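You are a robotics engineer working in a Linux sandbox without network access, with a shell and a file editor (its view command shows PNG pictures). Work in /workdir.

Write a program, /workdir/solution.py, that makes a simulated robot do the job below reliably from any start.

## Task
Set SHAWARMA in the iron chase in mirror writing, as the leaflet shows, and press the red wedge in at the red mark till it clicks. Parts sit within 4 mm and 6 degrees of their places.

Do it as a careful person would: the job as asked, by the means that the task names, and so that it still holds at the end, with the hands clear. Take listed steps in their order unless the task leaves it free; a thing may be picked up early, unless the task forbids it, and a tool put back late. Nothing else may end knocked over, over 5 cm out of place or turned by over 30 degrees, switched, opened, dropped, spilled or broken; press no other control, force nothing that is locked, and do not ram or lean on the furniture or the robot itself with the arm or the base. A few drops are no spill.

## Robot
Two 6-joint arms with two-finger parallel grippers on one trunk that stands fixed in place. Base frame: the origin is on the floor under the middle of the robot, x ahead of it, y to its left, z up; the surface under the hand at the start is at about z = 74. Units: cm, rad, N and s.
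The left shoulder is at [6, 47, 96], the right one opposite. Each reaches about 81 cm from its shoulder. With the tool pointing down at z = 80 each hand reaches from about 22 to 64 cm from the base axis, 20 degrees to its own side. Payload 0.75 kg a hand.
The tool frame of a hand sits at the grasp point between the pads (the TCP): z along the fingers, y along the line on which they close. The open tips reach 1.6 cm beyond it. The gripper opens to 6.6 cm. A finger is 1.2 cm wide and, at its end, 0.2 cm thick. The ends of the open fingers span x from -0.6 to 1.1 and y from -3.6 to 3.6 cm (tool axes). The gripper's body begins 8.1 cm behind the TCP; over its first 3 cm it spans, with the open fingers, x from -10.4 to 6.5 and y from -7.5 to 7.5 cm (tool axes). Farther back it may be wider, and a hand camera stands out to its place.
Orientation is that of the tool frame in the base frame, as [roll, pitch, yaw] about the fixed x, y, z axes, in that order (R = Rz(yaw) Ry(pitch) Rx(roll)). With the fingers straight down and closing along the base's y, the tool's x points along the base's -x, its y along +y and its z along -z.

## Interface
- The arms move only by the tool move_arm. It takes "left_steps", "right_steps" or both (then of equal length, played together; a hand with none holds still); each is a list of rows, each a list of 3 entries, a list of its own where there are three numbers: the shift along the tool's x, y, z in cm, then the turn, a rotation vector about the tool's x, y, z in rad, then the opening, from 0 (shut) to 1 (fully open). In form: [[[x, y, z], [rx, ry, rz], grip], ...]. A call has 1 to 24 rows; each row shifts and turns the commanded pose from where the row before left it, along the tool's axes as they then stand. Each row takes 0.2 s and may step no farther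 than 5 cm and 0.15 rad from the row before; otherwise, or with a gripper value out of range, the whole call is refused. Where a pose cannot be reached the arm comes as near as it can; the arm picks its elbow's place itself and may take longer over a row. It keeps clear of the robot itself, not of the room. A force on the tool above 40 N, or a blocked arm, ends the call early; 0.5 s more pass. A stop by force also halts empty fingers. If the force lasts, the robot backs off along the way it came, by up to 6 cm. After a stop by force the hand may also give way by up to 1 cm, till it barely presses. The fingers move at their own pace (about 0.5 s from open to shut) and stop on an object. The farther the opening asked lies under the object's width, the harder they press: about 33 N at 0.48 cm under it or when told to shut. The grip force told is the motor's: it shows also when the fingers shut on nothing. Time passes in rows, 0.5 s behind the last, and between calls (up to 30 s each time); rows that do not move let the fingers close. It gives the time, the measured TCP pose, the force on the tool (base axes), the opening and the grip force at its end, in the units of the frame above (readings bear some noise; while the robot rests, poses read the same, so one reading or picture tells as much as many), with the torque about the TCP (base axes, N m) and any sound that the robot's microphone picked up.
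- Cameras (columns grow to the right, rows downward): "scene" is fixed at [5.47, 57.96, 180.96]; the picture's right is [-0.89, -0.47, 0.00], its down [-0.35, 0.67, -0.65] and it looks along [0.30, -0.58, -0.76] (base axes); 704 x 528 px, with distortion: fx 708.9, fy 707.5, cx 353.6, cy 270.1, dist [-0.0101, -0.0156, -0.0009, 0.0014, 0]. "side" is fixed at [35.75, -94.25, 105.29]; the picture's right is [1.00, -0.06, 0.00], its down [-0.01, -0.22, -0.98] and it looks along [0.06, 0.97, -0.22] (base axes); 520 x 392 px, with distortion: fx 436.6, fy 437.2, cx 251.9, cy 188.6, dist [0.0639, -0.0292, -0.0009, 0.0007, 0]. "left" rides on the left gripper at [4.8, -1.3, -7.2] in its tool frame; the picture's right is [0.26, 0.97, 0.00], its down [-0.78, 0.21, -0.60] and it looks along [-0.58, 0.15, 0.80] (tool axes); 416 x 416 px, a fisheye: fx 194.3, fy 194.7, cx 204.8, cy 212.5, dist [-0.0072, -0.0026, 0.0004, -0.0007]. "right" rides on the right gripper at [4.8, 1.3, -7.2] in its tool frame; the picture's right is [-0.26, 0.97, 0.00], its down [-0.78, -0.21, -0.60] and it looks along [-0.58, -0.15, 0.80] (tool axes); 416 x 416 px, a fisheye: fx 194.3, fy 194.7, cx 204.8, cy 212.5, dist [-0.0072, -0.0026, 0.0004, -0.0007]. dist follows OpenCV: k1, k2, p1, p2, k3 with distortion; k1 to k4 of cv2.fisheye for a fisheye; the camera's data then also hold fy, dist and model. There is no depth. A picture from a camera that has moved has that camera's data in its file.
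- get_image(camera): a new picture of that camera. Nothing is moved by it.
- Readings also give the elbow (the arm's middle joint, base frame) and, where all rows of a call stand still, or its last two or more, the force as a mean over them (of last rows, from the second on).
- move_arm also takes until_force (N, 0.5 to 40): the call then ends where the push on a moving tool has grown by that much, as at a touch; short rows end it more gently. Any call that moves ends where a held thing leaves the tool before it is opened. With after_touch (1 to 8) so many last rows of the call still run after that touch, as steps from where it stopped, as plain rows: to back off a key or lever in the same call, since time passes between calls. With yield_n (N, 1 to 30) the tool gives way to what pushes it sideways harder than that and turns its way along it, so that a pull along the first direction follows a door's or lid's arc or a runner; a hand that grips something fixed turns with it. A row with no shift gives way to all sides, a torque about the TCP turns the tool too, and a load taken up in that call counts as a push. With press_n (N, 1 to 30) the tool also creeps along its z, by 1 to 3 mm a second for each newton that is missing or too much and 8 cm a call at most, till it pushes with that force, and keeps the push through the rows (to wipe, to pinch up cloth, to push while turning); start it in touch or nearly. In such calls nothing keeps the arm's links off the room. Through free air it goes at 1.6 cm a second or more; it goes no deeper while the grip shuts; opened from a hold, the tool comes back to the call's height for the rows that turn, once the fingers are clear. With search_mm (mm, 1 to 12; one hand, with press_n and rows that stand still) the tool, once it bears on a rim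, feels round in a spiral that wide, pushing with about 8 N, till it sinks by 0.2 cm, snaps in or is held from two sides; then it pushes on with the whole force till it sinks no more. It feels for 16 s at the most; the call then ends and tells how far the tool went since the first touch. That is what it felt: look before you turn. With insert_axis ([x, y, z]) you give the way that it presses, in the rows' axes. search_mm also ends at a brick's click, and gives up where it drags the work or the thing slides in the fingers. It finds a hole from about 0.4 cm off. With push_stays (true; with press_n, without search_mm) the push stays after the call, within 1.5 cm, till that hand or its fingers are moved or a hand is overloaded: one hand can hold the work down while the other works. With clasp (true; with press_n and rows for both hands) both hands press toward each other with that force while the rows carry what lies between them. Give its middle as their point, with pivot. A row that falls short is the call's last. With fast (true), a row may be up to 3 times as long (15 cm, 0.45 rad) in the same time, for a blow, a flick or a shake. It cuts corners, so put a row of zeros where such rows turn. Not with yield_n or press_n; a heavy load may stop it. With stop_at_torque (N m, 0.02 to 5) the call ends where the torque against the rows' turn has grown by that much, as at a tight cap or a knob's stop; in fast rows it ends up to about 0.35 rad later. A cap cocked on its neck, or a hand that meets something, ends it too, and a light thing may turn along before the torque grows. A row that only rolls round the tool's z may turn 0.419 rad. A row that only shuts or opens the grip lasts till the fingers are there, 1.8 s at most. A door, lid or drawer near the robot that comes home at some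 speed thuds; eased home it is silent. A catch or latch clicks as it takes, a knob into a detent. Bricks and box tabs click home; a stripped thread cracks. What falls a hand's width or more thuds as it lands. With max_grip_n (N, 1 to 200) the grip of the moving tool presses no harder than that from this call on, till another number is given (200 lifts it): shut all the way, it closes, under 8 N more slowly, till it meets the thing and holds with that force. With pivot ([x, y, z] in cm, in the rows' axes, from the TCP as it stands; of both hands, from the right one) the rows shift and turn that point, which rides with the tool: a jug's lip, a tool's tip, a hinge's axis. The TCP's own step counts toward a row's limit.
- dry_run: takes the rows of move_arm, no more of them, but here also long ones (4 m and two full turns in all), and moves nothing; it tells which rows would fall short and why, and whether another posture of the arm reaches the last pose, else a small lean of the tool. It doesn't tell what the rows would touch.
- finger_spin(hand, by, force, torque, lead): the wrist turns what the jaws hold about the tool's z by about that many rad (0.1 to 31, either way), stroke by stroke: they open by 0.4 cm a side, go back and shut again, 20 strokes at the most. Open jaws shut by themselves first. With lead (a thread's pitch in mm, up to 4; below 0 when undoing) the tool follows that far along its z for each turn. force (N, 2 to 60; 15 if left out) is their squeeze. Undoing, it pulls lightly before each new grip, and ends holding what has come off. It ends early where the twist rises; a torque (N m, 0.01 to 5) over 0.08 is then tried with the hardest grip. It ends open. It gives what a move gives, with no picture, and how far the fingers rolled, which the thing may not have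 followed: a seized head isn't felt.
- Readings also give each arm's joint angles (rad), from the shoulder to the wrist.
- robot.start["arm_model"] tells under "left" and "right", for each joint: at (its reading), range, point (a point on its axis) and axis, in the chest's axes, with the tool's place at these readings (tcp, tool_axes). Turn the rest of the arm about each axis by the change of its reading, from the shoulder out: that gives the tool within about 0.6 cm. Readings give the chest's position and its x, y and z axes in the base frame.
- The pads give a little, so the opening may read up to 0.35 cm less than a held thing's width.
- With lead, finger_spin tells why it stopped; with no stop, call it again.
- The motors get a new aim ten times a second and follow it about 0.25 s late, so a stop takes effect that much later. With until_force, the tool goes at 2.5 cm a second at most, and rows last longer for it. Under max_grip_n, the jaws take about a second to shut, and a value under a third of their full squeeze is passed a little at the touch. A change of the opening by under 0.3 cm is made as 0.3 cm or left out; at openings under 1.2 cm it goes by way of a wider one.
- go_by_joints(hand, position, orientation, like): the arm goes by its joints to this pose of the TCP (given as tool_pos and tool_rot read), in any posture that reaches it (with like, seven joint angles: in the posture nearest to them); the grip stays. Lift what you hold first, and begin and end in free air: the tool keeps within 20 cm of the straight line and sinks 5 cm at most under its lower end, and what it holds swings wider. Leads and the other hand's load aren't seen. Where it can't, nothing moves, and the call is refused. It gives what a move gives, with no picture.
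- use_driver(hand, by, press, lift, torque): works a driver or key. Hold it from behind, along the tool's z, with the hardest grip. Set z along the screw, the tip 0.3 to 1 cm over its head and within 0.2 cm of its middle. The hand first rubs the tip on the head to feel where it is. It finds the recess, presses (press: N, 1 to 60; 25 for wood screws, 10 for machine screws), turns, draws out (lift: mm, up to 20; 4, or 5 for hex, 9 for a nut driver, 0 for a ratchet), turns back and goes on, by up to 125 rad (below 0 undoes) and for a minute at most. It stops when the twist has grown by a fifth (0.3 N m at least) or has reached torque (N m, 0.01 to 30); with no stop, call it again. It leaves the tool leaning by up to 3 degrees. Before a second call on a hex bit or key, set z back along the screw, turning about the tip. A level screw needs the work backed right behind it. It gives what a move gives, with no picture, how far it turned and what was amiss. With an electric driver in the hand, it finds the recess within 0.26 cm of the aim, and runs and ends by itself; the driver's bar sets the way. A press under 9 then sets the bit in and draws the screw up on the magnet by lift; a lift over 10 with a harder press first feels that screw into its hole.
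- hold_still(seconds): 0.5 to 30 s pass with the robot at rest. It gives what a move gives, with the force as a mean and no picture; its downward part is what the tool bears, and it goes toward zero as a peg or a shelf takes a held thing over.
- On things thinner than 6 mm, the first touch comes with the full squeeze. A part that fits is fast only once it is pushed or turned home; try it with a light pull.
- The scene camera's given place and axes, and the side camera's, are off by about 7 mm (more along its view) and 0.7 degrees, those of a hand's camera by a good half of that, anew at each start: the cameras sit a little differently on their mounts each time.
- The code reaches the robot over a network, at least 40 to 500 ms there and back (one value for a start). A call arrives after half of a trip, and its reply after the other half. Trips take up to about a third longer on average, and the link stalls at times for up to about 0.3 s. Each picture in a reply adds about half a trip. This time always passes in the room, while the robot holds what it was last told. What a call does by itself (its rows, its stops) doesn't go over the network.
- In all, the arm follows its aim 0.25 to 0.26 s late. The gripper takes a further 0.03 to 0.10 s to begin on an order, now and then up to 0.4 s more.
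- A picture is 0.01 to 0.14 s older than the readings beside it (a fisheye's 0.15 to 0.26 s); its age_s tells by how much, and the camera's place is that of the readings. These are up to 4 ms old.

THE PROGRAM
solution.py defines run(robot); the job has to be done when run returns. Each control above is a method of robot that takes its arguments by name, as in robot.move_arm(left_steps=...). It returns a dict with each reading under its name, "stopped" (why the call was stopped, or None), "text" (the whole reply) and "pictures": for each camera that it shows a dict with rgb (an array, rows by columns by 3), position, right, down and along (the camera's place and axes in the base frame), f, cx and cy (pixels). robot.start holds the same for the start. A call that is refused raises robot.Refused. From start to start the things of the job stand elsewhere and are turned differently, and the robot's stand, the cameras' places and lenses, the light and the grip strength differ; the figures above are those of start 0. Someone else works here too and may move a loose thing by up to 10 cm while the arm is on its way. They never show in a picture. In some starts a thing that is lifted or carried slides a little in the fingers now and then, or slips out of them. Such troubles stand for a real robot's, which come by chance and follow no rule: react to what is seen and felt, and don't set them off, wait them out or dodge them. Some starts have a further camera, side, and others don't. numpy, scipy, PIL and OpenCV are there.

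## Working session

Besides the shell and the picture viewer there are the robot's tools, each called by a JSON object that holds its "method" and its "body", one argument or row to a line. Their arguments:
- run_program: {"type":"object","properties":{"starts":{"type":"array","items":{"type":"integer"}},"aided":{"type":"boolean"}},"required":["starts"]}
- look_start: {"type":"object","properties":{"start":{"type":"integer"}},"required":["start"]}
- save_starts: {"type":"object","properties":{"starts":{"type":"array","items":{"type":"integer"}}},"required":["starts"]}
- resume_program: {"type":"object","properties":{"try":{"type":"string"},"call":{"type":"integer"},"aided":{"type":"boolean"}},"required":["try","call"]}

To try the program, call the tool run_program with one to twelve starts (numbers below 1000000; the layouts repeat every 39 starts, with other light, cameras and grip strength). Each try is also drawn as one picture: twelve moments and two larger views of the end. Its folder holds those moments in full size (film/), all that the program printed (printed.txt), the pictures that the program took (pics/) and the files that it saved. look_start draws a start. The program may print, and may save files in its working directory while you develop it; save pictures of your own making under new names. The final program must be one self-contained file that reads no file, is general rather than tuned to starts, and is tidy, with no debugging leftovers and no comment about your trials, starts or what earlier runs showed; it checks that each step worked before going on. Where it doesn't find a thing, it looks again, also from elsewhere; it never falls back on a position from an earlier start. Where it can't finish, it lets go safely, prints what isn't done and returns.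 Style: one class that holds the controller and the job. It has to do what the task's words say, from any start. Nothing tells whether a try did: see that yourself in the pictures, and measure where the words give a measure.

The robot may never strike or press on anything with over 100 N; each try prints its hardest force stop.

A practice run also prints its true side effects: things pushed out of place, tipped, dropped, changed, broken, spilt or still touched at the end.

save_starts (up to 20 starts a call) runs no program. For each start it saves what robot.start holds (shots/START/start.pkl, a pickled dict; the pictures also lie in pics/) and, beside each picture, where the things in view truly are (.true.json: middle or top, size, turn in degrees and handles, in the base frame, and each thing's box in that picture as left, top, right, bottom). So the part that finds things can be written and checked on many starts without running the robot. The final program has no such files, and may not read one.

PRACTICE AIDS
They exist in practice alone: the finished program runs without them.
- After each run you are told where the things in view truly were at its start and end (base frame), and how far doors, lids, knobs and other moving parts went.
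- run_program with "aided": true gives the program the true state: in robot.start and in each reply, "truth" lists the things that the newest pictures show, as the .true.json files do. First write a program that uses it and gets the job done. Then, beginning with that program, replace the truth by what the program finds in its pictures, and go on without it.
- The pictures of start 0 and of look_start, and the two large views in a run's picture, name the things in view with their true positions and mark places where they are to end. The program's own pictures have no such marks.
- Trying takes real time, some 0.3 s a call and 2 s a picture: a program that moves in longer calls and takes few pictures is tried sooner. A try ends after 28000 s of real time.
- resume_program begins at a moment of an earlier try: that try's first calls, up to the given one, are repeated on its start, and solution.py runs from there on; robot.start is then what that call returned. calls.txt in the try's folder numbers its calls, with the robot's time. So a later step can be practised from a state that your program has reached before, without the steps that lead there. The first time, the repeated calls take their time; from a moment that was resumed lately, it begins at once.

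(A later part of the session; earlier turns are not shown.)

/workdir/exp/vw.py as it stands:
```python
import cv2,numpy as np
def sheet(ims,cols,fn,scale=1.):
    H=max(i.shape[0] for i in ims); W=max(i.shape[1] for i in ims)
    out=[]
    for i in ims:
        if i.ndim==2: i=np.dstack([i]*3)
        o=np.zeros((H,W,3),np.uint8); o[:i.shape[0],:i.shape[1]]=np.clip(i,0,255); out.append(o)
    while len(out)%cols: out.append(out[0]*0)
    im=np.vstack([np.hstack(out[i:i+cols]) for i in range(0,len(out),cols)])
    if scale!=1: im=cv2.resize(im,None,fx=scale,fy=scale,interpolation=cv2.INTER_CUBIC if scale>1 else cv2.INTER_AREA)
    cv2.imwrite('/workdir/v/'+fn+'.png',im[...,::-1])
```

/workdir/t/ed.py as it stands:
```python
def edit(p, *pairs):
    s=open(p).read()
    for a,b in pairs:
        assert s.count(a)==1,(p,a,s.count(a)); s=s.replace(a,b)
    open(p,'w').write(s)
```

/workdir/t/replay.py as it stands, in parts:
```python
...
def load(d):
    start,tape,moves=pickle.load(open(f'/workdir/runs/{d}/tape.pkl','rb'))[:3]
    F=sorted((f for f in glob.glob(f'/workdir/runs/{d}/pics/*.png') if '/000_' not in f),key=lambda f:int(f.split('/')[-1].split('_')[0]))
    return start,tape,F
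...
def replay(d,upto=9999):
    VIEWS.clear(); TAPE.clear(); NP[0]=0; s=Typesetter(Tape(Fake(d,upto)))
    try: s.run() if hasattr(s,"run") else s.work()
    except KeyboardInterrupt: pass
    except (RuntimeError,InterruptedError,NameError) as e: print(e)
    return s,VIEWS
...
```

```bash
cd /workdir && sed -n 1,330p src/4_job.py
```

```text
ORDER = [*WORD, WEDGE]
CRUISE = 8.5
GAP, WEDGE_GAP = 0.8, -0.05
ENTERED = RIM - FLOOR - 0.3
SAME_WHEN_TURNED = ("S", "H", WEDGE)


class Typesetter:
    """The controller of both arms and the job."""

    def __init__(self, robot):
        self.robot = robot
        self.arms = [new_arm("left", 1), new_arm("right", -1)]
        self.parts, self.row = [], []
        self.chase, self.leaflet = pose(), shift([BOARD[1, 0] + 3, 0, TABLE])
        self.kit = kit_shape(self.chase)
        self.lost_at, self.clicked = np.zeros(3), False
        self.note(robot.start)

    # Moving

    def note(self, reply):
        """Takes in the readings, and the sounds of the wedge as it clicks home or pops out."""
        heard = str(reply.get("heard"))
        if ("snap" in heard or "click" in heard) != ("pop" in heard):
            self.clicked = "pop" not in heard
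        for arm in self.arms:
            R = Rotation.from_euler("xyz", reply[arm.name + "_tool_rot"]).as_matrix()
            arm.q = solve_joints(inverse(arm.shoulder) @ pose(R, reply[arm.name + "_tool_pos"]))
            arm.opening = reply[arm.name + "_opening"]

    def jump(self, arm, aim):
        """Commands a pose in the robot's frame outright, so that the command is known."""
        self.note(self.robot.go_by_joints(hand=arm.name, position=aim[:3, 3].tolist(),
                                          orientation=Rotation.from_matrix(aim[:3, :3]).as_euler("xyz").tolist()))
        arm.aim = aim

    def send(self, arm, aims):
        """Plays commanded poses; raises InterruptedError where the robot stops on the way or falls short."""
        rows = rows_to(arm.aim, aims, arm.grip)
        arm.aim = aims[-1]
        for first in range(0, len(rows), 24):
            reply = self.robot.move_arm(**{arm.name + "_steps": rows[first:first + 24]})
            self.note(reply)
            if reply["stopped"]:
                arm.aim = arm.shoulder @ links(arm.q)[0]
                raise InterruptedError(reply["stopped"])
            if "out of reach" in reply["text"]:
                arm.aim = command(arm, arm.q, 0)
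                raise InterruptedError(f"the {arm.name} arm falls short")

    def follow(self, arm, path, free=True):
        """Leads the joints along a path and leaves them at rest. A move through free air teaches their friction."""
        aims, last, way, run = [], arm.q, np.zeros(6), np.zeros(6)
        for q in path:
            step = np.where(abs(q - last) > DEAD_BAND, q - last, 0)
            run = np.where(step * way < 0, 0, run) + abs(step)
            way, last = np.where(step, np.sign(step), way), last + step
            aims.append(command(arm, q, way))
        self.send(arm, aims + [aims[-1], command(arm, path[-1], 0)])
        if free:
            arm.trim += 0.4 * np.array([way > 0, way < 0]) * (run > 0.01) * np.clip(arm.q - path[-1], -0.01, 0.01)

    def glide(self, arm, T, step=1.5, free=True):
        """Moves the tool straight to a pose. Tells how far from it the tool ends."""
        self.follow(arm, line(arm.q, joints_for(arm, T), step), free)
        return tool_pose(arm)[:3, 3] - T[:3, 3]

    def travel(self, arm, T):
        """Takes the tool up, across as low as is safe, and down to a pose, with the other arm out of the way."""
        for other in self.arms:
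            if other is not arm and not other.parked:
                self.park(other)
        room, body = self.room(arm), hand_points(arm.opening)[1]
        for height in CRUISE + 3 * np.arange(6):
            tops = [raised(arm, end, height) for end in (tool_pose(arm), T)]
            stations = [arm.q] + [joints_for(arm, station) for station in tops + [T]]
            up, across, down = (line(a, b, step) if norm(a - b) > 0.01 else [b]
                                for a, b, step in zip(stations, stations[1:], (2.5, 4.0, 2.5)))
            tools = np.array([tool_pose(arm, q) for q in across])
            if headroom(room[2], tools, body).min() > 2 and not near_robot(arm, np.array(across), FULL_OPENING).any():
                break
        arm.parked = False
        self.follow(arm, up + across + down)

    def park(self, arm):
        self.travel(arm, robot_frame(arm) @ parking(arm))
        arm.parked = True

    def set_opening(self, arm, opening, wait=True):
        arm.grip = float(np.clip(opening / FULL_OPENING, 0, 1))
        if wait:
            self.send(arm, [arm.aim] * 3)

    def room(self, arm, without=None):
        others = [part for part in self.parts + self.row if part is not without]
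        return height_map(others, self.chase, self.leaflet, robot_frame(arm))

    # Looking

    def snap(self, arm):
        """A picture from this hand, with the fingers masked. The first one also finds the camera's mount."""
        view = make_view(self.robot.get_image(camera=arm.name)["pictures"][arm.name])
        if arm.mount is None:
            view.pose = inverse(arm.shoulder @ links(arm.q)[0]) @ view.pose
            spread = adjoint(view.pose) @ spread_of(0.25, 0.25, 0.6, 0.006, 0.006, 0.006) @ adjoint(view.pose).T
            fit = align([view], finger_shape(arm.opening), pose(), spread, (20, 14, 10, 6, 4, 3, 2))
            if fit.support < 0.8:
                return None
            arm.mount = inverse(fit.pose) @ view.pose
        view.pose = arm.mount
        for side, piece in product((-1, 1), FINGER):
            cover(view, (piece + Y * arm.opening / 2) * [1, side, 1])
        view.pose = tool_pose(arm) @ arm.mount
        return view

    def look(self, arm):
        """A picture from this hand, placed in the kit's frame."""
        view = self.snap(arm)
        clear = view.clear.copy()
        if arm.held:
            cover(view, carry(tool_pose(arm) @ arm.hold, part_shape(arm.held.kind).vertices))
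        register(arm, view, self.kit)
        view.clear = clear
        return view

    def meet_kit(self, arm):
        """Finds the kit from high above and ties the arm's frame to it."""
        for x, y, tilt in ((40, 6, 0.25), (34, 0, 0.1), (44, 20, 0.35), (36, 30, 0.2)):
            self.jump(arm, pose(turn(1, -tilt) @ DOWN, [x, y * arm.side, 102]))
            self.send(arm, [command(arm, arm.q, 0)] * 2)
            arm.base, arm.spread, arm.parked = arm.shoulder, ARM_SPREAD, False
            view = self.snap(arm)
            if view:
                arm.base = inverse(locate_kit(view)) @ arm.base
                if register(arm, view, self.kit) > 130:
                    return view
        raise RuntimeError("the board with the chase is not found")

    def view_from(self, target, toward=Z, distance=17, yaws=np.arange(12) * np.pi / 6, arms=None):
        """Looks at a point from as near to this direction as an arm gets with ease."""
        turns, options = leaning(yaws), []
        for arm, angle in product(arms or self.arms, (0.15, 0.6) if toward[2] < 0.9 else (0.15,)):
            back = -turns @ unit(np.array([-np.tan(angle), -arm.mount[1, 3] * angle / 4, 1]))
            tools = pose(turns, target + distance * back - turns @ arm.mount[:3, 3])
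            cost = effort(arm, tools, FULL_OPENING, self.room(arm)) + 25 * norm(back - toward) ** 2 + 2 * arm.parked
            cost[tools[:, 2, 3] < 6.5] = np.inf
            options.append((cost.min(), arm, tools[cost.argmin()]))
        cost, arm, tool = min(options, key=lambda option: option[0])
        if cost == np.inf:
            return None
        if not arm.held:
            self.set_opening(arm, FULL_OPENING, wait=False)
        self.travel(arm, tool)
        return self.look(arm)

    def survey(self):
        """Finds the kit, the leaflet and the loose parts."""
        for arm in self.arms:
            self.jump(arm, shift(4 * Z) @ parking(arm))
            arm.parked = True
        best = 0.3
        for arm in self.arms:
            views = [self.meet_kit(arm)]
            for x, y in ((-11, 9), (7, 9), (7, 27), (-11, 27)):
                leaflet, score = locate_leaflet(views[-1])
                if score > best:
                    self.leaflet, best = leaflet, score
                views += filter(None, [self.view_from(np.array([x, y * arm.side, 0]), Z, 26, [0], [arm])])
            for view in views[1:]:
                self.notice(view)
            if arm is self.arms[0]:
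                self.park(arm)

    def is_loose(self, part):
        """Whether a find can be a loose part, rather than a set letter or a drawing on the leaflet."""
        middle = part.pose[:3, 3]
        return ((inverse(self.leaflet) @ part.pose)[0, 3] < 0.5 and TABLE < middle[2] < 6
                and all(apart(part, other) > (2.8 if other.kind == part.kind else 1.6) for other in self.row))

    def keep(self, part):
        """Enters a part among the loose ones in place of whatever was known there."""
        if part.flat:
            part.pose = settled(part.kind, part.pose)
        self.parts = [other for other in self.parts if apart(part, other) > 1.8] + [part]

    def forget(self, part):
        self.parts = [other for other in self.parts if other is not part]
        self.lost_at = part.pose[:3, 3]

    def notice(self, view, blanks=False):
        """Brings the list of loose parts up to date with a view."""
        found = [part for part in find_parts([view], blanks) if self.is_loose(part)]
        for part in self.parts:
            again = track([view], part.kind, part.pose)
            whole = shows(view, carry(part.pose, 1.2 * part_shape(part.kind).vertices)).all()
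            plain = whole and again.scale > min(0.8 * part.scale, 9)
            twins = [other for other in found if apart(part, other) < 2.2]
            found = [other for other in found if apart(part, other) >= 2.2]
            if twins and (plain or part.kind in BLANKS) and (merit(twins[0]) > merit(again) + 0.02 or again.score < 0.6):
                self.forget(part)
                found += twins
            elif plain and again.score < 0.5:
                self.forget(part)
            elif plain and again.score > SURE and again.scale > part.scale and not part.examined:
                found.append(again)
        for part in found:
            self.keep(part)

    def examine(self, part):
        """Looks at a part from its sides, to be sure of its letter and its pose."""
        middle = part.pose[:3, 3]
        sides = [sign * axis for axis in part.pose[:3, [2, 0]].T if abs(axis[2]) < 0.72 for sign in (1, -1)]
        views = list(filter(None, (self.view_from(middle, unit(unit(side * [1, 1, 0]) + 1.1 * Z)) for side in sides)))
        self.forget(part)
        found = views and identify(views, part)
        if found and self.is_loose(found):
            found.examined = True
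            self.keep(found)

    def find(self, kind):
        """The next loose part of this kind, or a blank block that may be it. Looks round while one is missing."""
        places = [np.array([x, y, 0.0]) for x in (-16, -1, 14) for y in (-34, -17, 0, 17, 34)] + [self.lost_at * [1, 1, 0]]
        places.sort(key=lambda place: norm(place - self.lost_at))
        sights = [(place, yaws) for yaws in ([0], [-1.5, 1.5]) for place in places]
        wanted = ORDER[len(self.row):].count(kind)
        for _ in range(60):
            fitting = sorted((part for part in self.parts if part.kind == kind),
                             key=lambda part: (not self.on_chase(part), norm(part.pose[:3, 3] - self.lost_at)))
            blanks = [part for part in self.parts if part.kind in BLANKS and kind != WEDGE and len(fitting) < wanted]
            doubtful = [part for part in fitting[:1] + blanks
                        if not (part.examined or part.kind == kind and part.flat and part.pose[2, 2] > 0.9)]
            if doubtful:
                self.examine(doubtful[0])
            elif len(fitting + blanks) < wanted and sights:
                view = self.view_from(sights[0][0], Z, 23, sights.pop(0)[1])
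                if view:
                    self.notice(view, blanks=kind != WEDGE)
            elif fitting + blanks:
                return (blanks + fitting)[0]
        raise RuntimeError(f"no loose {kind} is found")

    def spot(self, view, part):
        """A known part as a view shows it, with the faces of the other set letters left out."""
        view = Record(**{**vars(view), "clear": view.clear.copy()})
        for other in self.row:
            if other is not part:
                cover(view, carry(other.pose, corners([half_size(other.kind) * [-1, -1, 1], half_size(other.kind)])))
        return track([view], part.kind, part.pose, spread_of(*[0.5] * 3, *[0.04 if part.examined else 0.15] * 3))

    def follow_chase(self, view, guess, play):
        """Keeps up with a chase that has shifted, and with the letters in it. Tells whether it is seen."""
        spread = spread_of(play, play / 2, 1e-3, 1e-4, 1e-4, play / 20)
        fit = align([view], chase_shape(), guess, spread, (int(6 + 8 * play), 5, 3, 2))
        seen = fit.found > 30 and fit.support > 0.45
        if seen:
            for part in self.row:
                part.pose = fit.pose @ inverse(self.chase) @ part.pose
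            self.chase, self.kit = fit.pose, kit_shape(fit.pose)
        return seen

    def find_chase(self, arm):
        """Looks for the chase from high above."""
        for yaw in (0, 1.5, -1.5):
            view = self.view_from(self.chase[:3, 3], Z, 26, [yaw], [arm])
            if view and self.follow_chase(view, locate_chase(view), 1.0):
                return
        raise InterruptedError("the chase is not seen")

    def on_chase(self, part):
        return within(CHANNEL, (inverse(self.chase) @ part.pose)[:3, 3], 1.0)

    def seats(self, index):
        """The right poses of a part in the chase: a letter against the row, the wedge at the red mark."""
        kind, end = ORDER[index], CHANNEL[0, 1] + sum(WIDTH[kind] for kind in ORDER[:index])
        middle = CHANNEL[1, 1] - 0.05 - WIDTH[kind] / 2 if kind == WEDGE else end + WIDTH[kind] / 2
        yaws = np.array([-1, 1] if kind in SAME_WHEN_TURNED else [-1]) * np.pi / 2
        return self.chase @ pose(turn(2, yaws), [0, middle, FLOOR + BODY / 2])

    def sits(self, part, index):
        """Whether a part is seen in its seat. For the wedge a rough match does, as its click is the proof."""
        distance, angle = (0.6, 0.25) if part.kind == WEDGE else (0.35, 0.09)
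        offs = [twist_between(seat, part.pose) for seat in self.seats(index)]
        return part.likely and any(norm(off[:3]) < distance and norm(off[3:]) < angle for off in offs)

    def check_row(self):
        """Looks the row over and cuts it back to the first letter that no view shows in its seat."""
        view = None
        for index, part in enumerate(self.row[:len(WORD)]):
            yaws = [1.5, -1.5, 0]
            while not (view and self.sits(self.spot(view, part), index)):
                if not yaws:
                    self.parts += self.row[index + 1:]
                    self.row, self.lost_at = self.row[:index], part.pose[:3, 3]
                    return
                view = self.view_from(part.pose[:3, 3] * [1, 0.7, 1], Z, 18, [yaws.pop()])

    # Planning

    def rests(self, part, room):
        """Poses in which the part can be put down on free board, where the arms work with ease."""
        places = square(15, 2.0).reshape(-1, 3)
        places = places[within(BOARD, places, -3)]
        space = sum(headroom(room[2], shift(places), turn(2, np.arange(12) * np.pi / 6) @ X * radius) > -0.1
                    for radius in (0, 1.2, 2.2, 3.5, 5))
        places, space = places[space >= 3], space[space >= 3]
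        homes = carry(robot_frame(self.arms[0]), [[x, y, TABLE_HEIGHT] for x, y in
                                                  ((30, 0), (34, -6), (34, 6), (33, -18), (33, 18), (43, -24), (43, 24))])
        places = places[np.unique([np.argsort(norm(places - home) - 4 * space)[:2] for home in homes])]
        lying = settled(part.kind, part.pose)[:3, :3]
        ways = [np.eye(3)] + [lying] * int(lying[2, 2] < 0.5) + [turn(1, np.pi / 2)] * int(lying[2, 2] < -0.5)
        return np.array([shift(place) @ pose(turn(2, yaw) @ way, -Z * (part_shape(part.kind).vertices @ way[2]).min())
                         for place in places for way in ways for yaw in np.arange(12) * np.pi / 6])

    def plan(self, part, failures):
        """The first step of the easiest way to the seat: arm, grasp, and the tool's pose at a rest if one is needed.

        A part that is not yet due goes to a rest. The more often it has failed, the more the grasp is varied.
        """
        room, seats = self.room(self.arms[0], without=part), shift(0.8 * Z) @ self.seats(len(self.row))
        picking = np.array([grasp_efforts(self.arms, part.kind, [part.pose], room, manner) for manner in MANNERS])
        seating = grasp_efforts(self.arms, part.kind, seats, room)
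        seating[:, :, 0] = np.inf
        onward = seating + (0 if part.kind == ORDER[len(self.row)] else np.inf)
        if (picking + onward).min() > 7 or failures > 1:
            rests = self.rests(part, room)
            leaving = grasp_efforts(self.arms, part.kind, rests, room)
            tippings = np.arange(-4, 5) * (part.kind != WEDGE)
```

```bash
cd /workdir && sed -n 330,600p src/4_job.py; cat src/9_dev.py
```

```text
            tippings = np.arange(-4, 5) * (part.kind != WEDGE)
            arrivals = np.array([np.roll(leaving, -steps, 3) + 0.6 * abs(steps) for steps in tippings])
            remaining = seating.min(1, keepdims=True)
            for _ in range(3):
                resting = arrivals.min(0) + 6 + (leaving + remaining).min((0, 2, 3, 4), keepdims=True)
                remaining = np.minimum(remaining, resting.min(1, keepdims=True))
            onward = np.concatenate([onward, resting], 1)
        total = picking + onward + 0.5 * np.reshape([arm.parked for arm in self.arms], (2, 1, 1, 1, 1))
        total += 2 * max(0, failures - 1) * np.random.default_rng(failures).random((len(MANNERS), 2, 1, 2, 1, 2))
        if total.min() == np.inf:
            self.forget(part)
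            raise InterruptedError(f"no grasp reaches the {part.kind}")
        manner, hand, goal, axis, angle, side = np.unravel_index(total.argmin(), total.shape)
        manner = MANNERS[manner]
        holds = grasps(part.kind, manner.back)[axis, :, side]
        step = Record(arm=self.arms[hand], grasp=grasps(part.kind, manner.back, manner.roll)[axis, angle, side],
                      hold=inverse(holds[angle]), span=2 * half_size(part.kind)[axis], seat=goal, rest=None)
        if goal >= len(seats):
            angle += tippings[arrivals[:, hand, goal - len(seats), axis, angle, side].argmin()]
            step.rest = rests[goal - len(seats)] @ holds[angle % len(holds)]
        return step

    # Handling. A step that fails raises InterruptedError.

    def pick(self, part, step):
        """Takes the part after two last looks at it."""
        arm, across = step.arm, (part.pose @ step.grasp)[:3, 1]
        up = unit(Z - across * across[2])
        above = up * ((part_shape(part.kind).vertices @ part.pose[:3, :3].T @ up).max() + 1.0)
        self.set_opening(arm, FULL_OPENING, wait=False)
        self.travel(arm, raised(arm, shift(above + 3.5 * Z) @ part.pose @ step.grasp, 0))
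        for offset in (above, 0 * Z):
            view = self.look(arm)
            seen = self.spot(view, part)
            if not seen.likely:
                self.forget(part)
                self.notice(view)
                raise InterruptedError(f"the {part.kind} is not where it was")
            if part.flat:
                seen.pose[:3, :3] = settled(part.kind, seen.pose)[:3, :3]
            part.pose = seen.pose
            self.set_opening(arm, step.span + PLAY, wait=False)
            miss = self.glide(arm, shift(offset) @ part.pose @ step.grasp, free=offset.any())
        for _ in range(2):
            if norm(miss) > 0.25:
                miss = self.glide(arm, part.pose @ step.grasp, free=False)
        if norm(miss) < 0.5:
            self.set_opening(arm, 0)
        self.forget(part)
        if not -0.5 < arm.opening - step.span < 0.25:
            self.set_opening(arm, max(step.span, arm.opening) + PLAY)
            raise InterruptedError(f"the fingers have missed the {part.kind}")
        arm.held, arm.hold = part, step.hold

    def check_hold(self, arm, view):
        """Learns from a view how the part sits in the fingers. Tells whether it is seen there."""
        across = abs(arm.hold[1, :3]) > 0.7
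        fits = [track([view], arm.held.kind, tool_pose(arm) @ arm.hold,
                      spread_of(*np.where(across, 0.01, play), *np.where(across, play / 4, 0.002)))
                for play in (0.15, 0.4, 0.9)]
        seen = next(fit for fit in fits if merit(fit) > max(map(merit, fits)) - 0.06)
        if seen.likely:
            arm.hold = inverse(tool_pose(arm)) @ seen.pose
        return seen.likely

    def let_go(self, arm):
        """Opens the hand, draws it up and gives the part as it is then seen."""
        part, arm.held = arm.held, None
        part.pose, part.examined = settled(part.kind, tool_pose(arm) @ arm.hold), False
        self.lost_at = part.pose[:3, 3]
        self.set_opening(arm, arm.opening + PLAY)
        self.glide(arm, raised(arm, shift(3 * Z) @ tool_pose(arm), CRUISE))
        self.set_opening(arm, FULL_OPENING)
        return self.spot(self.look(arm), part)

    def put_down(self, arm, tool):
        """Sets the held part on the board with the tool in about this pose."""
        self.travel(arm, raised(arm, shift(3 * Z) @ tool, 0))
        self.check_hold(arm, self.look(arm))
        lowest = carry(tool @ arm.hold, part_shape(arm.held.kind).vertices)[:, 2].min()
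        self.glide(arm, shift(-lowest * Z) @ tool, 1.0, free=False)
        part = self.let_go(arm)
        if part.likely:
            self.keep(part)

    def insert(self, arm, seat):
        """Lowers the held part into the channel and slides it up to the row, or the wedge up to the channel's end."""
        kind, index = arm.held.kind, len(self.row)
        gap = WEDGE_GAP if kind == WEDGE else GAP

        def tool_at(y, z):
            return shift(self.chase[:3, :3] @ [0, y, z]) @ self.seats(index)[seat] @ inverse(arm.hold)

        def off_seat():
            return (tool_pose(arm) - tool_at(0, 0))[:3, 3] @ self.chase[:3, :3]

        for width in (0.25, 0.4, 0.55):
            self.travel(arm, raised(arm, tool_at(gap, BODY + 1.2), 0))
            view = self.look(arm)
            if not self.follow_chase(view, self.chase, 0.1):
                self.find_chase(arm)
                raise InterruptedError("the chase has moved")
            seen = self.check_hold(arm, view)
            lift = max(0, RIM - carry(tool_at(0, 0), hand_points(arm.opening)[0])[:, 2].min())
            if not seen or lift > ENTERED - 0.25:
                raise InterruptedError(f"the {kind} sits badly in the fingers")
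            self.glide(arm, tool_at(gap, lift), 0.5, free=False)
            if off_seat()[2] > ENTERED:
                self.sweep(arm, tool_at(gap, lift - 0.3), off_seat()[0], width)
            if off_seat()[2] < ENTERED:
                break
        else:
            raise InterruptedError(f"the {kind} does not enter the channel")
        for beyond, short in ((0.3, -np.inf), (0.55, 0.08)):
            if off_seat()[1] * np.sign(gap) > short and not self.clicked:
                self.glide(arm, tool_at(-beyond * np.sign(gap), lift - 0.3), 0.3, free=False)
        part = self.let_go(arm)
        if not (self.sits(part, index) or kind == WEDGE and self.clicked):
            raise InterruptedError(f"the {kind} does not sit well")
        part.pose = settled(kind, part.pose)
        self.row.append(part)

    def sweep(self, arm, tool, aside, width):
        """Leans a part lightly on the rim and turns the waist to and fro, so that the part slides into the channel."""
        rate = (arm.base[:3, :3] @ levers(arm.q)[0]) @ self.chase[:3, 0]
        swing = np.copysign(width, aside)
        shifts = np.interp(np.arange(22), [0, 7, 18, 21], [0, -aside - swing, -aside + swing, -aside])
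        waist = np.outer(np.clip(shifts / rate, -0.03, 0.03), np.eye(6)[0])
        self.follow(arm, list(joints_for(arm, tool) + waist), free=False)

    def press(self, arm, tool):
        """Lands the shut fingers on the wedge and pushes down harder and harder till it clicks."""
        along, aim = self.chase[:3, 1], tool
        for _ in range(4):
            self.glide(arm, shift(Z) @ aim)
            self.glide(arm, aim, 0.5, free=False)
            landed = tool_pose(arm)[:3, 3]
            if abs((landed - tool[:3, 3]) @ along) < 0.15:
                break
            aim = shift(0.7 * (tool[:3, 3] - landed) * [1, 1, 0]) @ aim
        resting, leaned = arm.aim, 0.0
        for force in range(4, 25, 2):
            q = solve_joints(inverse(arm.shoulder) @ resting) - force * COMPLIANCE * levers(arm.q)[:, 2]
            self.send(arm, [shift(-leaned * along @ arm.base[:3, :3]) @ arm.shoulder @ links(q)[0]] * 3)
            drift = tool_pose(arm)[:3, 3] - landed
            leaned += drift @ along
            if self.clicked or norm(drift) > 0.8:
                break
        self.send(arm, [arm.aim @ from_twist(share * twist_between(arm.aim, resting)) for share in (0.3, 0.6, 1)])
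        self.glide(arm, shift(2 * Z) @ tool, free=False)

    def recover(self):
        """After a mishap: draws the working hand up, learns its command anew, and puts down what it still holds."""
        for arm in self.arms:
            if arm.parked:
                continue
            if arm.held:
                self.lost_at = tool_pose(arm)[:3, 3]
            self.glide(arm, raised(arm, shift(2 * Z) @ tool_pose(arm), CRUISE), free=False)
            self.jump(arm, arm.aim)
            if arm.held and arm.opening > 1:
                arm.held.pose = tool_pose(arm) @ arm.hold
                room = self.room(arm)
                tools = self.rests(arm.held, room) @ inverse(arm.hold)
                self.put_down(arm, tools[effort(arm, tools, arm.opening + PLAY, room).argmin()])
            arm.held = None

    # The job

    def set_part(self, kind):
        """Clears the chase and brings one part to its seat, by way of rests where a single grasp does not do."""
        failures, upset = 0, False
        for _ in range(24):
            try:
                if upset:
                    self.recover()
                    upset = False
                part = self.find(kind)
                part = next((other for other in self.parts if other.kind != kind and self.on_chase(other)), part)
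                step = self.plan(part, failures)
                self.pick(part, step)
                if step.rest is None:
                    return self.insert(step.arm, step.seat)
                self.put_down(step.arm, step.rest)
            except (InterruptedError, self.robot.Refused) as trouble:
                print(f"While setting the {kind}: {trouble}")
                failures, upset = failures + 1, True
        raise RuntimeError(f"the {kind} could not be set")

    def lock(self):
        """Presses the wedge home and takes the hand away."""
        wedge, seat = self.row[-1], self.seats(len(WORD))[0]
        tools = seat @ pose(leaning([-np.pi / 2, np.pi / 2]), (WEDGE_KNOB[1] - BODY / 2) * Z) @ shift(-TIP)
        costs = np.array([effort(arm, tools, 0, self.room(arm, without=wedge)) for arm in self.arms])
        if costs.min() == np.inf:
            raise RuntimeError("the wedge is out of reach")
        hand, lean = np.unravel_index(costs.argmin(), costs.shape)
        arm = self.arms[hand]
        try:
            self.travel(arm, raised(arm, shift(2 * Z) @ tools[lean], 0))
            self.look(arm)
            self.set_opening(arm, 0)
            self.press(arm, tools[lean])
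        except (InterruptedError, self.robot.Refused) as trouble:
            print(f"While pressing the wedge: {trouble}")
            self.recover()

    def work(self):
        self.survey()
        for _ in range(6):
            for kind in WORD[len(self.row):]:
                self.set_part(kind)
            self.check_row()
            if len(self.row) < len(WORD):
                continue
            self.set_part(WEDGE)
            if not self.clicked:
                self.lock()
            self.check_row()
            if len(self.row) == len(ORDER):
                if self.clicked:
                    return
                self.parts.append(self.row.pop())
        raise RuntimeError("the row does not lock")

    def withdraw(self):
        """Lets go of everything and takes both hands clear."""
        for _ in range(3):
            try:
                self.recover()
                for arm in self.arms:
                    if not arm.parked:
                        self.park(arm)
                return
            except (InterruptedError, self.robot.Refused) as trouble:
                print(f"While withdrawing: {trouble}")

    def run(self):
        try:
            self.work()
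            print(f"{WORD} is set and the wedge has clicked home.")
        except (RuntimeError, InterruptedError, self.robot.Refused) as trouble:
            left = ORDER[len(self.row):] + ["the press on the wedge"] * (not self.clicked)
            print(f"Stopped, as {trouble}. Not done: {', '.join(left) or 'the last check'}.")
        self.withdraw()


def robot_frame(arm):
    return arm.base @ inverse(arm.shoulder)


def parking(arm):
    return pose(DOWN, [31, 50 * arm.side, 98])


def run(robot):
    Typesetter(robot).run()


# ---- development hooks ----
import pickle, time, traceback, os, sys
np.set_printoptions(precision=2, suppress=True, linewidth=220)
LOG = open(os.environ.get('DEVLOG', 'log.txt'), 'w'); TAPE = []; MOVES = []; NP = [0]
def log(*a): print(f'[{len(TAPE)}|{NP[0]-1}]', *a, file=LOG, flush=True)
def desc(p): return f"{p.kind}@{p.pose[:3,3]} yaw{np.degrees(heading(p.pose[:3,0])):.0f} t{np.degrees(np.arccos(min(1,p.pose[2,2]))):.0f} s{p.score:.2f}/{getattr(p, 'support', 0):.2f}{'' if p.flat else ' NF'}{' X' if p.examined else ''}"
class Tape:
    def __init__(s, robot): s.r = robot; s.start = {k: v for k, v in robot.start.items() if k != 'pictures'}; s.Refused = robot.Refused
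    def __getattr__(s, n):
        def f(**k):
            try: r = getattr(s.r, n)(**k)
            except s.Refused as e:
                TAPE.append((n, str(e))); log('REFUSED', n, e); raise
            TAPE.append((n, r)); NP[0] += n == 'get_image'
            extra = [l for l in r['text'].split('\n') if not l.startswith(('time', 'left_', 'right_', 'chest', 'left joints', 'right joints', 'stops so far'))]
            if extra and n != 'get_image': log('TEXT', extra)
            return r
        return f
def wrap(name, after=None, before=None):
    f = getattr(Typesetter, name)
    def g(s, *a, **k):
        c = before(s, *a, **k) if before else None
        try: r = f(s, *a, **k)
        except InterruptedError as e:
            if name in ('pick', 'insert', 'check_hold'): log(' FAIL', name, e, desc(LAST[0]), [(a_.opening, a_.force) for a_ in s.arms if not a_.parked])
            raise
        if after: after(s, r, c, *a, **k)
        return r
    setattr(Typesetter, name, g)
_note = Typesetter.note
def note(s, reply):
    _note(s, reply); s.reply = reply
    for a in s.arms: a.force = np.array(reply[a.name + '_ft_force'])
Typesetter.note = note
_register, _track = register, track
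def register(arm, view, kit):
    T = tool_pose(arm); n = _register(arm, view, kit); d = tool_pose(arm)[:3, 3] - T[:3, 3]
    if n == 0 or norm(d) > .12 or sys._getframe(1).f_code.co_name == 'meet_kit': log('  reg', arm.name, n, d)
    return n
LAST = [None]
def track(*a, **k):
    r = _track(*a, **k)
    if sys._getframe(1).f_code.co_name == 'spot' or sys._getframe(2).f_code.co_name == 'check_hold': LAST[0] = r
    return r
wrap('survey', lambda s, r, c: log('SURVEY leaflet', s.leaflet[:2, 3], round(heading(s.leaflet[:3, 0]), 2), 'kit', [inverse(robot_frame(a))[:3, 3] for a in s.arms], *['\n     ' + desc(p) for p in s.parts]))
wrap('follow', lambda s, r, c, arm, path, free=True: MOVES.append(dict(h=arm.name, q0=c[0], trim=c[1], path=np.array(path), q=arm.q, free=free, held=bool(arm.held), j=s.reply[arm.name + '_joint angles'], f=arm.force)), lambda s, arm, *a, **k: (arm.q, arm.trim.copy()))
wrap('plan', lambda s, r, c, part, f: log('PLAN', ORDER[len(s.row)], desc(part), r.arm.name, 'span', r.span, 'back %.2f' % (r.hold[2, 3] - 1.6), 'roll %.1f' % twist_between(r.grasp, inverse(r.hold))[3], 'tilt %.0f' % np.degrees(np.arccos(min(1, -(part.pose @ r.grasp)[2, 2]))), 'reach %.1f' % norm(stretch(r.arm, part.pose @ r.grasp)), 'rest' if r.rest is not None else '', '' if r.rest is None else r.rest[:3, 3], '%.1fs' % (time.process_time() - c)), lambda *a: time.process_time())
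wrap('pick', lambda s, r, c, part, st: log(' pick', r, desc(LAST[0]), 'moved', part.pose[:3, 3] - c, 'miss', tool_pose(st.arm)[:3, 3] - (part.pose @ st.grasp)[:3, 3], st.arm.opening), lambda s, part, st: part.pose[:3, 3].copy())
wrap('check_hold', lambda s, r, c, arm, v: log('  hold', r, twist_between(c, arm.hold), '%.2f' % LAST[0].score, 'at', (inverse(s.chase) @ tool_pose(arm) @ arm.hold)[:3, 3], arm.force), lambda s, arm, v: arm.hold)
wrap('sweep', lambda s, r, c, arm, T, *a: log('  sweep', c, '->', tool_pose(arm)[:3, 3] - T[:3, 3], 'z', (tool_pose(arm) @ arm.hold)[2, 3].round(2), arm.force, 'reach %.1f' % norm(stretch(arm, T))), lambda s, arm, T, *a: tool_pose(arm)[:3, 3] - T[:3, 3])
wrap('let_go', lambda s, r, c, arm: log('  letgo at', c[0], c[1], '->', desc(r), 'seat', s.seats(len(s.row))[0, :3, 3], 'chase', s.chase[:2, 3]), lambda s, arm: ((tool_pose(arm) @ arm.hold)[:3, 3], arm.force))
wrap('insert')
def _s(s, r, c, arm, aims):
    f = sys._getframe(2)
    if f.f_code.co_name == 'press' and 'force' in f.f_locals: log('press', f.f_locals['force'], tool_pose(arm)[:3, 3] - f.f_locals['tool'][:3, 3], s.reply.get(arm.name + '_mean force'), f.f_locals['tool'][:3, 2], s.clicked)
wrap('send', _s)
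wrap('check_row', lambda s, r, c: log('CHECKROW', len(s.row)))
wrap('find_chase', lambda s, r, c, a: log('FINDCHASE', s.chase[:2, 3]))
wrap('examine', lambda s, r, c, part: log('EXAMINE', desc(part), '->', [desc(p) for p in s.parts if apart(p, part) < 3]))
def _n(s, r, c, *a, **k):
    gone = [desc(p) for p in c if all(apart(p, o) > 1 or p.kind != o.kind for o in s.parts)]; new = [desc(p) for p in s.parts if all(apart(p, o) > 1 or p.kind != o.kind for o in c)]
    if NP[0] > 10 or gone: log(' notice gone', gone, 'new', new)
wrap('notice', _n, lambda s, *a, **k: list(s.parts))
def run(robot):
    t = Tape(robot); t0 = time.time()
    try: Typesetter(t).run()
    except Exception: log(traceback.format_exc()); print(traceback.format_exc()[-300:])
    log('END cpu %.0f real %.0f' % (time.process_time(), time.time() - t0))
    for n, r in TAPE:
        if n == 'get_image':
            for p in r['pictures'].values(): p['rgb'] = None
    pickle.dump((t.start, TAPE, MOVES), open('tape.pkl', 'wb'))
```

```bash
cd /workdir && cat t/h2.py; echo ------; cat t/h3.py; echo -----; cat t/d1.py; echo ----; cat t/ed.py; ls -la t/*.pkl | tail -30; df -h /workdir | tail -1
```

```text
exec(open('t/replay.py').read())
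H=[]
for f in sorted(glob.glob('t/close_0*.pkl')):
    run=f[8:-4]; start,tape,F=load(run); ims=[x for n,x in tape if n=='get_image']
    bd=[t for x in [start]+ims for t in x.get('truth') or [] if 'kit board' in t['name']]
    if not bd: continue
    o=np.array(bd[0]['centre'])+[3,0,.6]; seen=set()
    for x in pickle.load(open(f,'rb')):
        if len(x)<8: continue
        i,v,k,T,sc,who,g,a=x
        if who=='spot' or i in seen: continue
        seen.add(i)
        C=[(np.array(t['centre'])-o,t) for t in ims[i].get('truth') or [] if 'block' in t['name'] or 'wedge' in t['name']]
        c,t=min(C,key=lambda c:norm(c[0]-g[:3,3]),default=(np.ones(3)*99,0))
        if norm(c-g[:3,3])<2.5:
            v.image=np.uint8(v.image); v.clear=np.uint8(v.clear); H.append((run,i,v,k,g,c,t['yaw'],t['tilt']))
pickle.dump(H,open('t/holds.pkl','wb')); print(len(H))
------
exec(open('t/replay.py').read())
H=pickle.load(open('t/holds.pkl','rb'))
def err(k,T,c,tilt): return carry(T,[Z*(.825 if k==WEDGE else .075)])[0]-c, np.degrees(np.arccos(min(1,T[2,2])))-tilt
def V(v): return Record(**{**vars(v),'image':np.float32(v.image),'clear':np.float32(v.clear)})
if __name__=='__main__':
  for run,i,v,k,g,c,yaw,tilt in H:
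    e,t=err(k,g,c,tilt)
    if norm(e)>.33 or abs(t)>4: print(run,i,k,'guess err (part axes)',e@g[:3,:3],'tilt err %.0f'%t,'true tilt',tilt, 'eye',unit((inverse(g)@v.pose)[:3,3]))
-----
import os,sys; run_=sys.argv[1]; os.environ['SRC']=f'/workdir/runs/{run_}/solution.py'
exec(open('t/replay.py').read())
EX=[]
_ex=Typesetter.examine
def ex(s,part):
    n=len(VIEWS); p=Record(**vars(part)); _ex(s,part); EX.append((p,n,len(VIEWS)))
Typesetter.examine=ex
T_=[]
_t=track
def track(views,kind,guess,*a):
    r=_t(views,kind,guess,*a); LAST[0]=r
    if sys._getframe(1).f_code.co_name=='spot' or sys._getframe(2).f_code.co_name=='check_hold': T_.append((NP[0]-1,views[-1],r.kind,r.pose.copy(),r.score,sys._getframe(1).f_code.co_name,guess.copy(),a))
    return r
s,V=replay(run_)
pickle.dump(T_,open(f't/close_{run_}.pkl','wb'))
pickle.dump((V,EX),open(f't/views_{run_}.pkl','wb'))
print(len(V),len(EX))
----
def edit(p, *pairs):
    s=open(p).read()
    for a,b in pairs:
        assert s.count(a)==1,(p,a,s.count(a)); s=s.replace(a,b)
    open(p,'w').write(s)
-rw-r--r-- 1 agent agent  16620271 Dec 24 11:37 t/close_019_start35.pkl
-rw-r--r-- 1 agent agent 114962221 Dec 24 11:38 t/close_019_start37.pkl
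-rw-r--r-- 1 agent agent 200251548 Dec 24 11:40 t/holds.pkl
-rw-r--r-- 1 agent agent 285241453 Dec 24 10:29 t/views_015_start0.pkl
-rw-r--r-- 1 agent agent 360016795 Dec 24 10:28 t/views_015_start26.pkl
-rw-r--r-- 1 agent agent 318475822 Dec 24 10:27 t/views_015_start27.pkl
-rw-r--r-- 1 agent agent 185545987 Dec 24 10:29 t/views_015_start34.pkl
-rw-r--r-- 1 agent agent 473555904 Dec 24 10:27 t/views_015_start37.pkl
-rw-r--r-- 1 agent agent 168929487 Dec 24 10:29 t/views_015_start9.pkl
-rw-r--r-- 1 agent agent 185546077 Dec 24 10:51 t/views_016_start10.pkl
-rw-r--r-- 1 agent agent 207700380 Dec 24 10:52 t/views_016_start14.pkl
-rw-r--r-- 1 agent agent 163391482 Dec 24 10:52 t/views_016_start2.pkl
-rw-r--r-- 1 agent agent 257549150 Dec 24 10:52 t/views_016_start31.pkl
-rw-r--r-- 1 agent agent 168929530 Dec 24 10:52 t/views_016_start36.pkl
-rw-r--r-- 1 agent agent 235394554 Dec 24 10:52 t/views_016_start6.pkl
-rw-r--r-- 1 agent agent 246471242 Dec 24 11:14 t/views_018_start15.pkl
-rw-r--r-- 1 agent agent 166160202 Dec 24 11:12 t/views_018_start21.pkl
-rw-r--r-- 1 agent agent 191084428 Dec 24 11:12 t/views_018_start22.pkl
-rw-r--r-- 1 agent agent 224317253 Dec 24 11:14 t/views_018_start27.pkl
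-rw-r--r-- 1 agent agent 171699142 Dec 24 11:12 t/views_018_start4.pkl
-rw-r--r-- 1 agent agent 202161442 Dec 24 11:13 t/views_018_start8.pkl
-rw-r--r-- 1 agent agent 221547320 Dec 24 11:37 t/views_019_start26.pkl
-rw-r--r-- 1 agent agent 182776160 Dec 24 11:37 t/views_019_start28.pkl
-rw-r--r-- 1 agent agent 193854058 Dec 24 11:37 t/views_019_start29.pkl
-rw-r--r-- 1 agent agent 365553478 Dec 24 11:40 t/views_019_start3.pkl
-rw-r--r-- 1 agent agent 185545776 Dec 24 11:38 t/views_019_start31.pkl
-rw-r--r-- 1 agent agent 191084729 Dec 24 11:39 t/views_019_start32.pkl
-rw-r--r-- 1 agent agent  60926103 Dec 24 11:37 t/views_019_start35.pkl
-rw-r--r-- 1 agent agent 207700692 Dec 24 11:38 t/views_019_start37.pkl
-rw-r--r-- 1 agent agent 877907491 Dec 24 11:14 t/wedge.pkl
/dev/vda        252G   14G   68G  17% /
```

```bash
cd /workdir && cat t/replay.py; timeout 500 python t/h3.py 2>&1 | tail -50
```

```text
"""usage: exec'd; replay(run) -> (job, views); replies come from the tape whatever is asked"""
import os,glob,sys
os.environ['DEVLOG']='/tmp/replay.txt'
exec(open(os.environ.get('SRC','/workdir/solution.py')).read()); exec(open('/workdir/exp/vw.py').read())
def load(d):
    start,tape,moves=pickle.load(open(f'/workdir/runs/{d}/tape.pkl','rb'))[:3]
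    F=sorted((f for f in glob.glob(f'/workdir/runs/{d}/pics/*.png') if '/000_' not in f),key=lambda f:int(f.split('/')[-1].split('_')[0]))
    return start,tape,F
class Fake:
    class Refused(Exception): pass
    def __init__(s,d,upto): s.start,s.tape,s.F=load(d); s.i=0; s.k=0; s.upto=upto
    def __getattr__(s,n):
        def f(**k):
            if s.i>=min(len(s.tape),s.upto): raise KeyboardInterrupt
            m,r=s.tape[s.i]; s.i+=1
            if m!=n: print('diverged at',s.i,m,n); raise KeyboardInterrupt
            if isinstance(r,str): raise s.Refused(r)
            if n=='get_image':
                for p in r['pictures'].values(): p['rgb']=cv2.imread(s.F[s.k])[...,::-1]
                s.k+=1
            return r
        return f
VIEWS=[]
wrap('snap',lambda s,r,c,arm:VIEWS.append(r))
def replay(d,upto=9999):
    VIEWS.clear(); TAPE.clear(); NP[0]=0; s=Typesetter(Tape(Fake(d,upto)))
    try: s.run() if hasattr(s,"run") else s.work()
    except KeyboardInterrupt: pass
    except (RuntimeError,InterruptedError,NameError) as e: print(e)
    return s,VIEWS
def overlay(v,shape,T,half=60,size=400,txt=''):
    c=project(v,T[:3,3]).astype(int) if half<200 else np.array([208,208]); k=size/2/half
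    im=np.pad(v.image*(.75+.25*v.clear[...,None]),((half,half),(half,half),(0,0)))[c[1]:c[1]+2*half,c[0]:c[0]+2*half]
    im=cv2.resize(im,(size,size),interpolation=cv2.INTER_CUBIC).clip(0,255).astype(np.uint8)
    P,t,w=outline(shape,(inverse(T)@v.pose)[:3,3]); P=carry(T,P); px,n,wt=find_edges(v,P,t@T[:3,:3].T,w,2); uv=project(v,P)
    for u,ok,sh in zip(uv,(wt>.2)&(abs(((px-uv)*n).sum(1))<1.2),shows(v,P)):
        if sh: cv2.circle(im,tuple(((u-c+half+.5)*k).astype(int).tolist()),1,(0,255,0) if ok else (0,80,255),-1)
    cv2.putText(im,txt,(2,14),0,.5,(255,255,255),1)
    return im
012_start0 44 R guess err (part axes) [-0.05  0.01 -0.33] tilt err -1 true tilt 1 eye [-0.03  0.15  0.99]
012_start3 40 M guess err (part axes) [ 0.29 -0.05  0.18] tilt err -5 true tilt 6 eye [0.83 0.11 0.54]
012_start3 41 M guess err (part axes) [0.15 0.01 0.15] tilt err -7 true tilt 7 eye [0.83 0.11 0.54]
015_start0 58 A guess err (part axes) [-0.1  -0.01  0.33] tilt err 0 true tilt 0 eye [0.15 0.15 0.98]
015_start26 28 middling block guess err (part axes) [-0.04 -0.06 -0.1 ] tilt err 90 true tilt 90 eye [-0.11 -0.06 -0.99]
015_start26 92 M guess err (part axes) [-0.04 -0.06  0.35] tilt err -15 true tilt 15 eye [ 0.03 -0.11  0.99]
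015_start27 31 A guess err (part axes) [0.12 0.08 0.51] tilt err -1 true tilt 1 eye [-0.06 -0.14  0.99]
015_start27 39 W guess err (part axes) [-0.02 -0.03  0.35] tilt err -3 true tilt 3 eye [0.06 0.14 0.99]
015_start27 55 narrow block guess err (part axes) [-0.12  0.08  0.11] tilt err -90 true tilt 179 eye [-0.24  0.13 -0.96]
015_start34 31 W guess err (part axes) [0.07 0.07 0.33] tilt err 0 true tilt 0 eye [-0.45 -0.13  0.88]
015_start34 58 wedge guess err (part axes) [-0.5   0.1   0.06] tilt err -6 true tilt 96 eye [-0.77  0.15 -0.62]
015_start37 26 S guess err (part axes) [0.06 0.06 0.36] tilt err 0 true tilt 0 eye [-0.4   0.15  0.91]
015_start37 30 H guess err (part axes) [-0.1  -0.02  0.33] tilt err -1 true tilt 1 eye [ 0.31 -0.15  0.94]
015_start37 34 A guess err (part axes) [0.22 0.02 0.56] tilt err -1 true tilt 1 eye [0.11 0.15 0.98]
015_start37 151 M guess err (part axes) [0.08 0.02 0.42] tilt err 0 true tilt 0 eye [0.31 0.13 0.94]
015_start37 162 wedge guess err (part axes) [-0.38  0.09 -0.04] tilt err -7 true tilt 97 eye [-0.91  0.15 -0.38]
016_start10 31 A guess err (part axes) [-0.02 -0.17  0.3 ] tilt err -1 true tilt 1 eye [-0.12 -0.91  0.4 ]
016_start31 23 H guess err (part axes) [ 0.12 -0.01  0.35] tilt err 0 true tilt 0 eye [ 0.51 -0.12  0.85]
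018_start15 55 A guess err (part axes) [ 0.15 -0.04  0.45] tilt err -4 true tilt 4 eye [-0.32  0.12  0.94]
018_start15 71 wedge guess err (part axes) [-0.14 -0.01  0.44] tilt err -2 true tilt 2 eye [-0.44 -0.13  0.89]
018_start21 27 A guess err (part axes) [0.04 0.08 0.34] tilt err 0 true tilt 0 eye [0.15 0.88 0.46]
018_start22 20 A guess err (part axes) [-0.03  0.01  0.42] tilt err -1 true tilt 1 eye [ 0.1  -0.64  0.76]
018_start22 32 A guess err (part axes) [-0.02 -0.03  0.33] tilt err -2 true tilt 2 eye [0.14 0.11 0.98]
018_start22 36 A guess err (part axes) [0.   0.01 0.45] tilt err 0 true tilt 0 eye [-0.42 -0.1   0.9 ]
018_start22 54 A guess err (part axes) [-0.09 -0.02  0.48] tilt err -1 true tilt 1 eye [0.42 0.1  0.9 ]
018_start27 38 H guess err (part axes) [ 0.02 -0.02  0.44] tilt err -1 true tilt 1 eye [ 0.28 -0.13  0.95]
018_start27 54 A guess err (part axes) [-0.03 -0.03  0.41] tilt err -1 true tilt 1 eye [0.32 0.14 0.94]
018_start27 66 A guess err (part axes) [-0.09  0.06  0.35] tilt err 0 true tilt 0 eye [-0.4  -0.14  0.91]
018_start27 77 wedge guess err (part axes) [-0.18  0.03  0.47] tilt err -1 true tilt 1 eye [-0.23 -0.14  0.96]
```

```bash
cd /workdir && python --version && python - <<'E'
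exec(open('t/replay.py').read())
import collections
H=pickle.load(open('t/holds.pkl','rb'))
print(collections.Counter(h[0] for h in H))
x=pickle.load(open('t/close_019_start3.pkl','rb'))
print([(a[0],a[2],a[5]) for a in x][:30])
E
grep -n "def check_hold" -A12 runs/019_start3/solution.py; grep -n hold runs/019_start3/log.txt | head -20
```

```text
Python 3.13.15
Counter({'010_start5': 46, '015_start26': 17, '016_start14': 15, '016_start6': 15, '018_start15': 15, '016_start31': 14, '015_start0': 13, '015_start37': 13, '018_start22': 13, '015_start34': 12, '016_start10': 12, '018_start27': 12, '018_start8': 12, '015_start9': 11, '016_start36': 11, '018_start21': 11, '018_start4': 11, '016_start2': 10, '012_start0': 9, '012_start3': 9, '015_start27': 8})
[(10, 'S', 'spot'), (11, 'S', 'spot'), (13, 'S', 'spot'), (14, 'H', 'spot'), (15, 'H', 'spot'), (17, 'H', 'spot'), (18, 'A', 'spot'), (19, 'A', 'spot'), (21, 'A', 'spot'), (22, 'W', 'spot'), (23, 'W', 'spot'), (25, 'W', 'spot'), (26, 'A', 'spot'), (27, 'A', 'spot'), (29, 'A', 'spot'), (30, 'A', 'spot'), (32, 'A', 'spot'), (46, 'A', 'spot'), (47, 'A', 'spot'), (49, 'A', 'spot'), (50, 'A', 'spot'), (51, 'A', 'spot'), (53, 'A', 'spot'), (54, 'R', 'spot'), (55, 'R', 'spot'), (57, 'R', 'spot'), (58, 'R', 'spot'), (59, 'R', 'spot'), (61, 'R', 'spot'), (62, 'M', 'spot')]
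1180:    def check_hold(self, arm, view):
1181-        """Learns from a view how the part sits in the fingers. Tells whether it is seen there."""
1182-        across = abs(arm.hold[1, :3]) > 0.7
1183-        fits = [track([view], arm.held.kind, tool_pose(arm) @ arm.hold,
1184-                      spread_of(*np.where(across, 0.01, play), *np.where(across, play / 4, 0.002)))
1185-                for play in (0.15, 0.4, 0.9)]
1186-        seen = next(fit for fit in fits if merit(fit) > max(map(merit, fits)) - 0.06)
1187-        if seen.likely:
1188-            arm.hold = inverse(tool_pose(arm)) @ seen.pose
1189-        return seen.likely
1190-
1191-    def let_go(self, arm):
1192-        """Opens the hand, draws it up and gives the part as it is then seen."""
22:[36|12]   hold True [ 0.06  0.    0.09 -0.    0.01  0.  ] 0.96 at [ 0.03 -9.67  5.7 ] [ 3.9 -2.6 -0.3]
26:[52|16]   hold True [-0.01 -0.   -0.05 -0.    0.    0.  ] 0.97 at [-0.04 -7.46  5.53] [ 6.9 -6.1  0. ]
30:[70|20]   hold True [ 0.1   0.    0.18  0.   -0.    0.  ] 0.96 at [-0.12 -4.89  5.81] [ 1.2 -0.5 -1.8]
34:[84|24]   hold True [ 0.02  0.   -0.05  0.    0.01  0.  ] 0.98 at [-0.03 -1.75  5.58] [ 2.8 -0.7 -0.9]
42:[108|31]   hold True [ 0.07  0.   -0.45  0.   -0.28  0.  ] 0.96 at [-0.14  1.2   5.26] [-6.   8.1 -0.7]
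62:[166|48]   hold True [-0.17 -0.   -0.21 -0.    0.02 -0.  ] 0.94 at [-13.88 -11.93   4.15] [ 0.1 -1.4 -0.5]
66:[183|52]   hold True [ 0.06 -0.   -0.12 -0.    0.02  0.  ] 0.99 at [0.1  1.1  5.67] [-0.5  0.8 -1.3]
70:[201|56]   hold True [-0.   -0.01 -0.02 -0.06 -0.   -0.  ] 0.95 at [-13.93 -11.87   4.31] [ 1.9  6.3 -0.8]
74:[219|60]   hold True [ 0.07 -0.    0.03  0.   -0.04  0.  ] 0.97 at [-0.1   3.65  5.43] [-6.4  5.4 -2.1]
78:[235|64]   hold True [ 0.06  0.    0.05 -0.    0.01  0.  ] 0.96 at [-0.04  6.07  5.46] [-5.   5.7 -0.9]
116:[392|115]   hold True [-0.    0.4  -0.14  0.06 -0.    0.  ] 0.84 at [-11.95 -10.09   3.99] [ 0.  -1.4 -2.9]
120:[408|119]   hold True [ 0.11 -0.    0.18  0.   -0.01  0.  ] 0.96 at [-0.16  8.84  5.69] [-1.7 -0.6 -1.1]
125:[431|124]   hold True [ 0.1  -0.    0.03  0.    0.02 -0.  ] 1.02 at [-14.08 -11.93   3.81] [ 1.3  2.8 -1.2]
129:[448|128]   hold True [-0.18 -0.    0.03  0.   -0.    0.  ] 1.08 at [ 0.04 10.82  5.65] [-6.9  5.2 -2.1]
```

```bash
cd /workdir && python - <<'E'
exec(open('t/ed.py').read())
edit('t/d1.py',("or sys._getframe(2).f_code.co_name=='check_hold'","or 'check_hold' in (sys._getframe(1).f_code.co_name,sys._getframe(2).f_code.co_name)"))
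edit('src/9_dev.py',("or sys._getframe(2).f_code.co_name == 'check_hold'","or 'check_hold' in (sys._getframe(1).f_code.co_name, sys._getframe(2).f_code.co_name)"))
E
for r in 3 28 31 37 26 29 32; do timeout 200 python t/d1.py 019_start$r 2>&1 | tail -2; done; timeout 100 python t/h2.py
```

```text
SHAWARMA is set and the wedge has clicked home.
132 7
SHAWARMA is set and the wedge has clicked home.
66 1
SHAWARMA is set and the wedge has clicked home.
67 2
SHAWARMA is set and the wedge has clicked home.
75 3
SHAWARMA is set and the wedge has clicked home.
80 3
SHAWARMA is set and the wedge has clicked home.
70 3
SHAWARMA is set and the wedge has clicked home.
69 3
378
```

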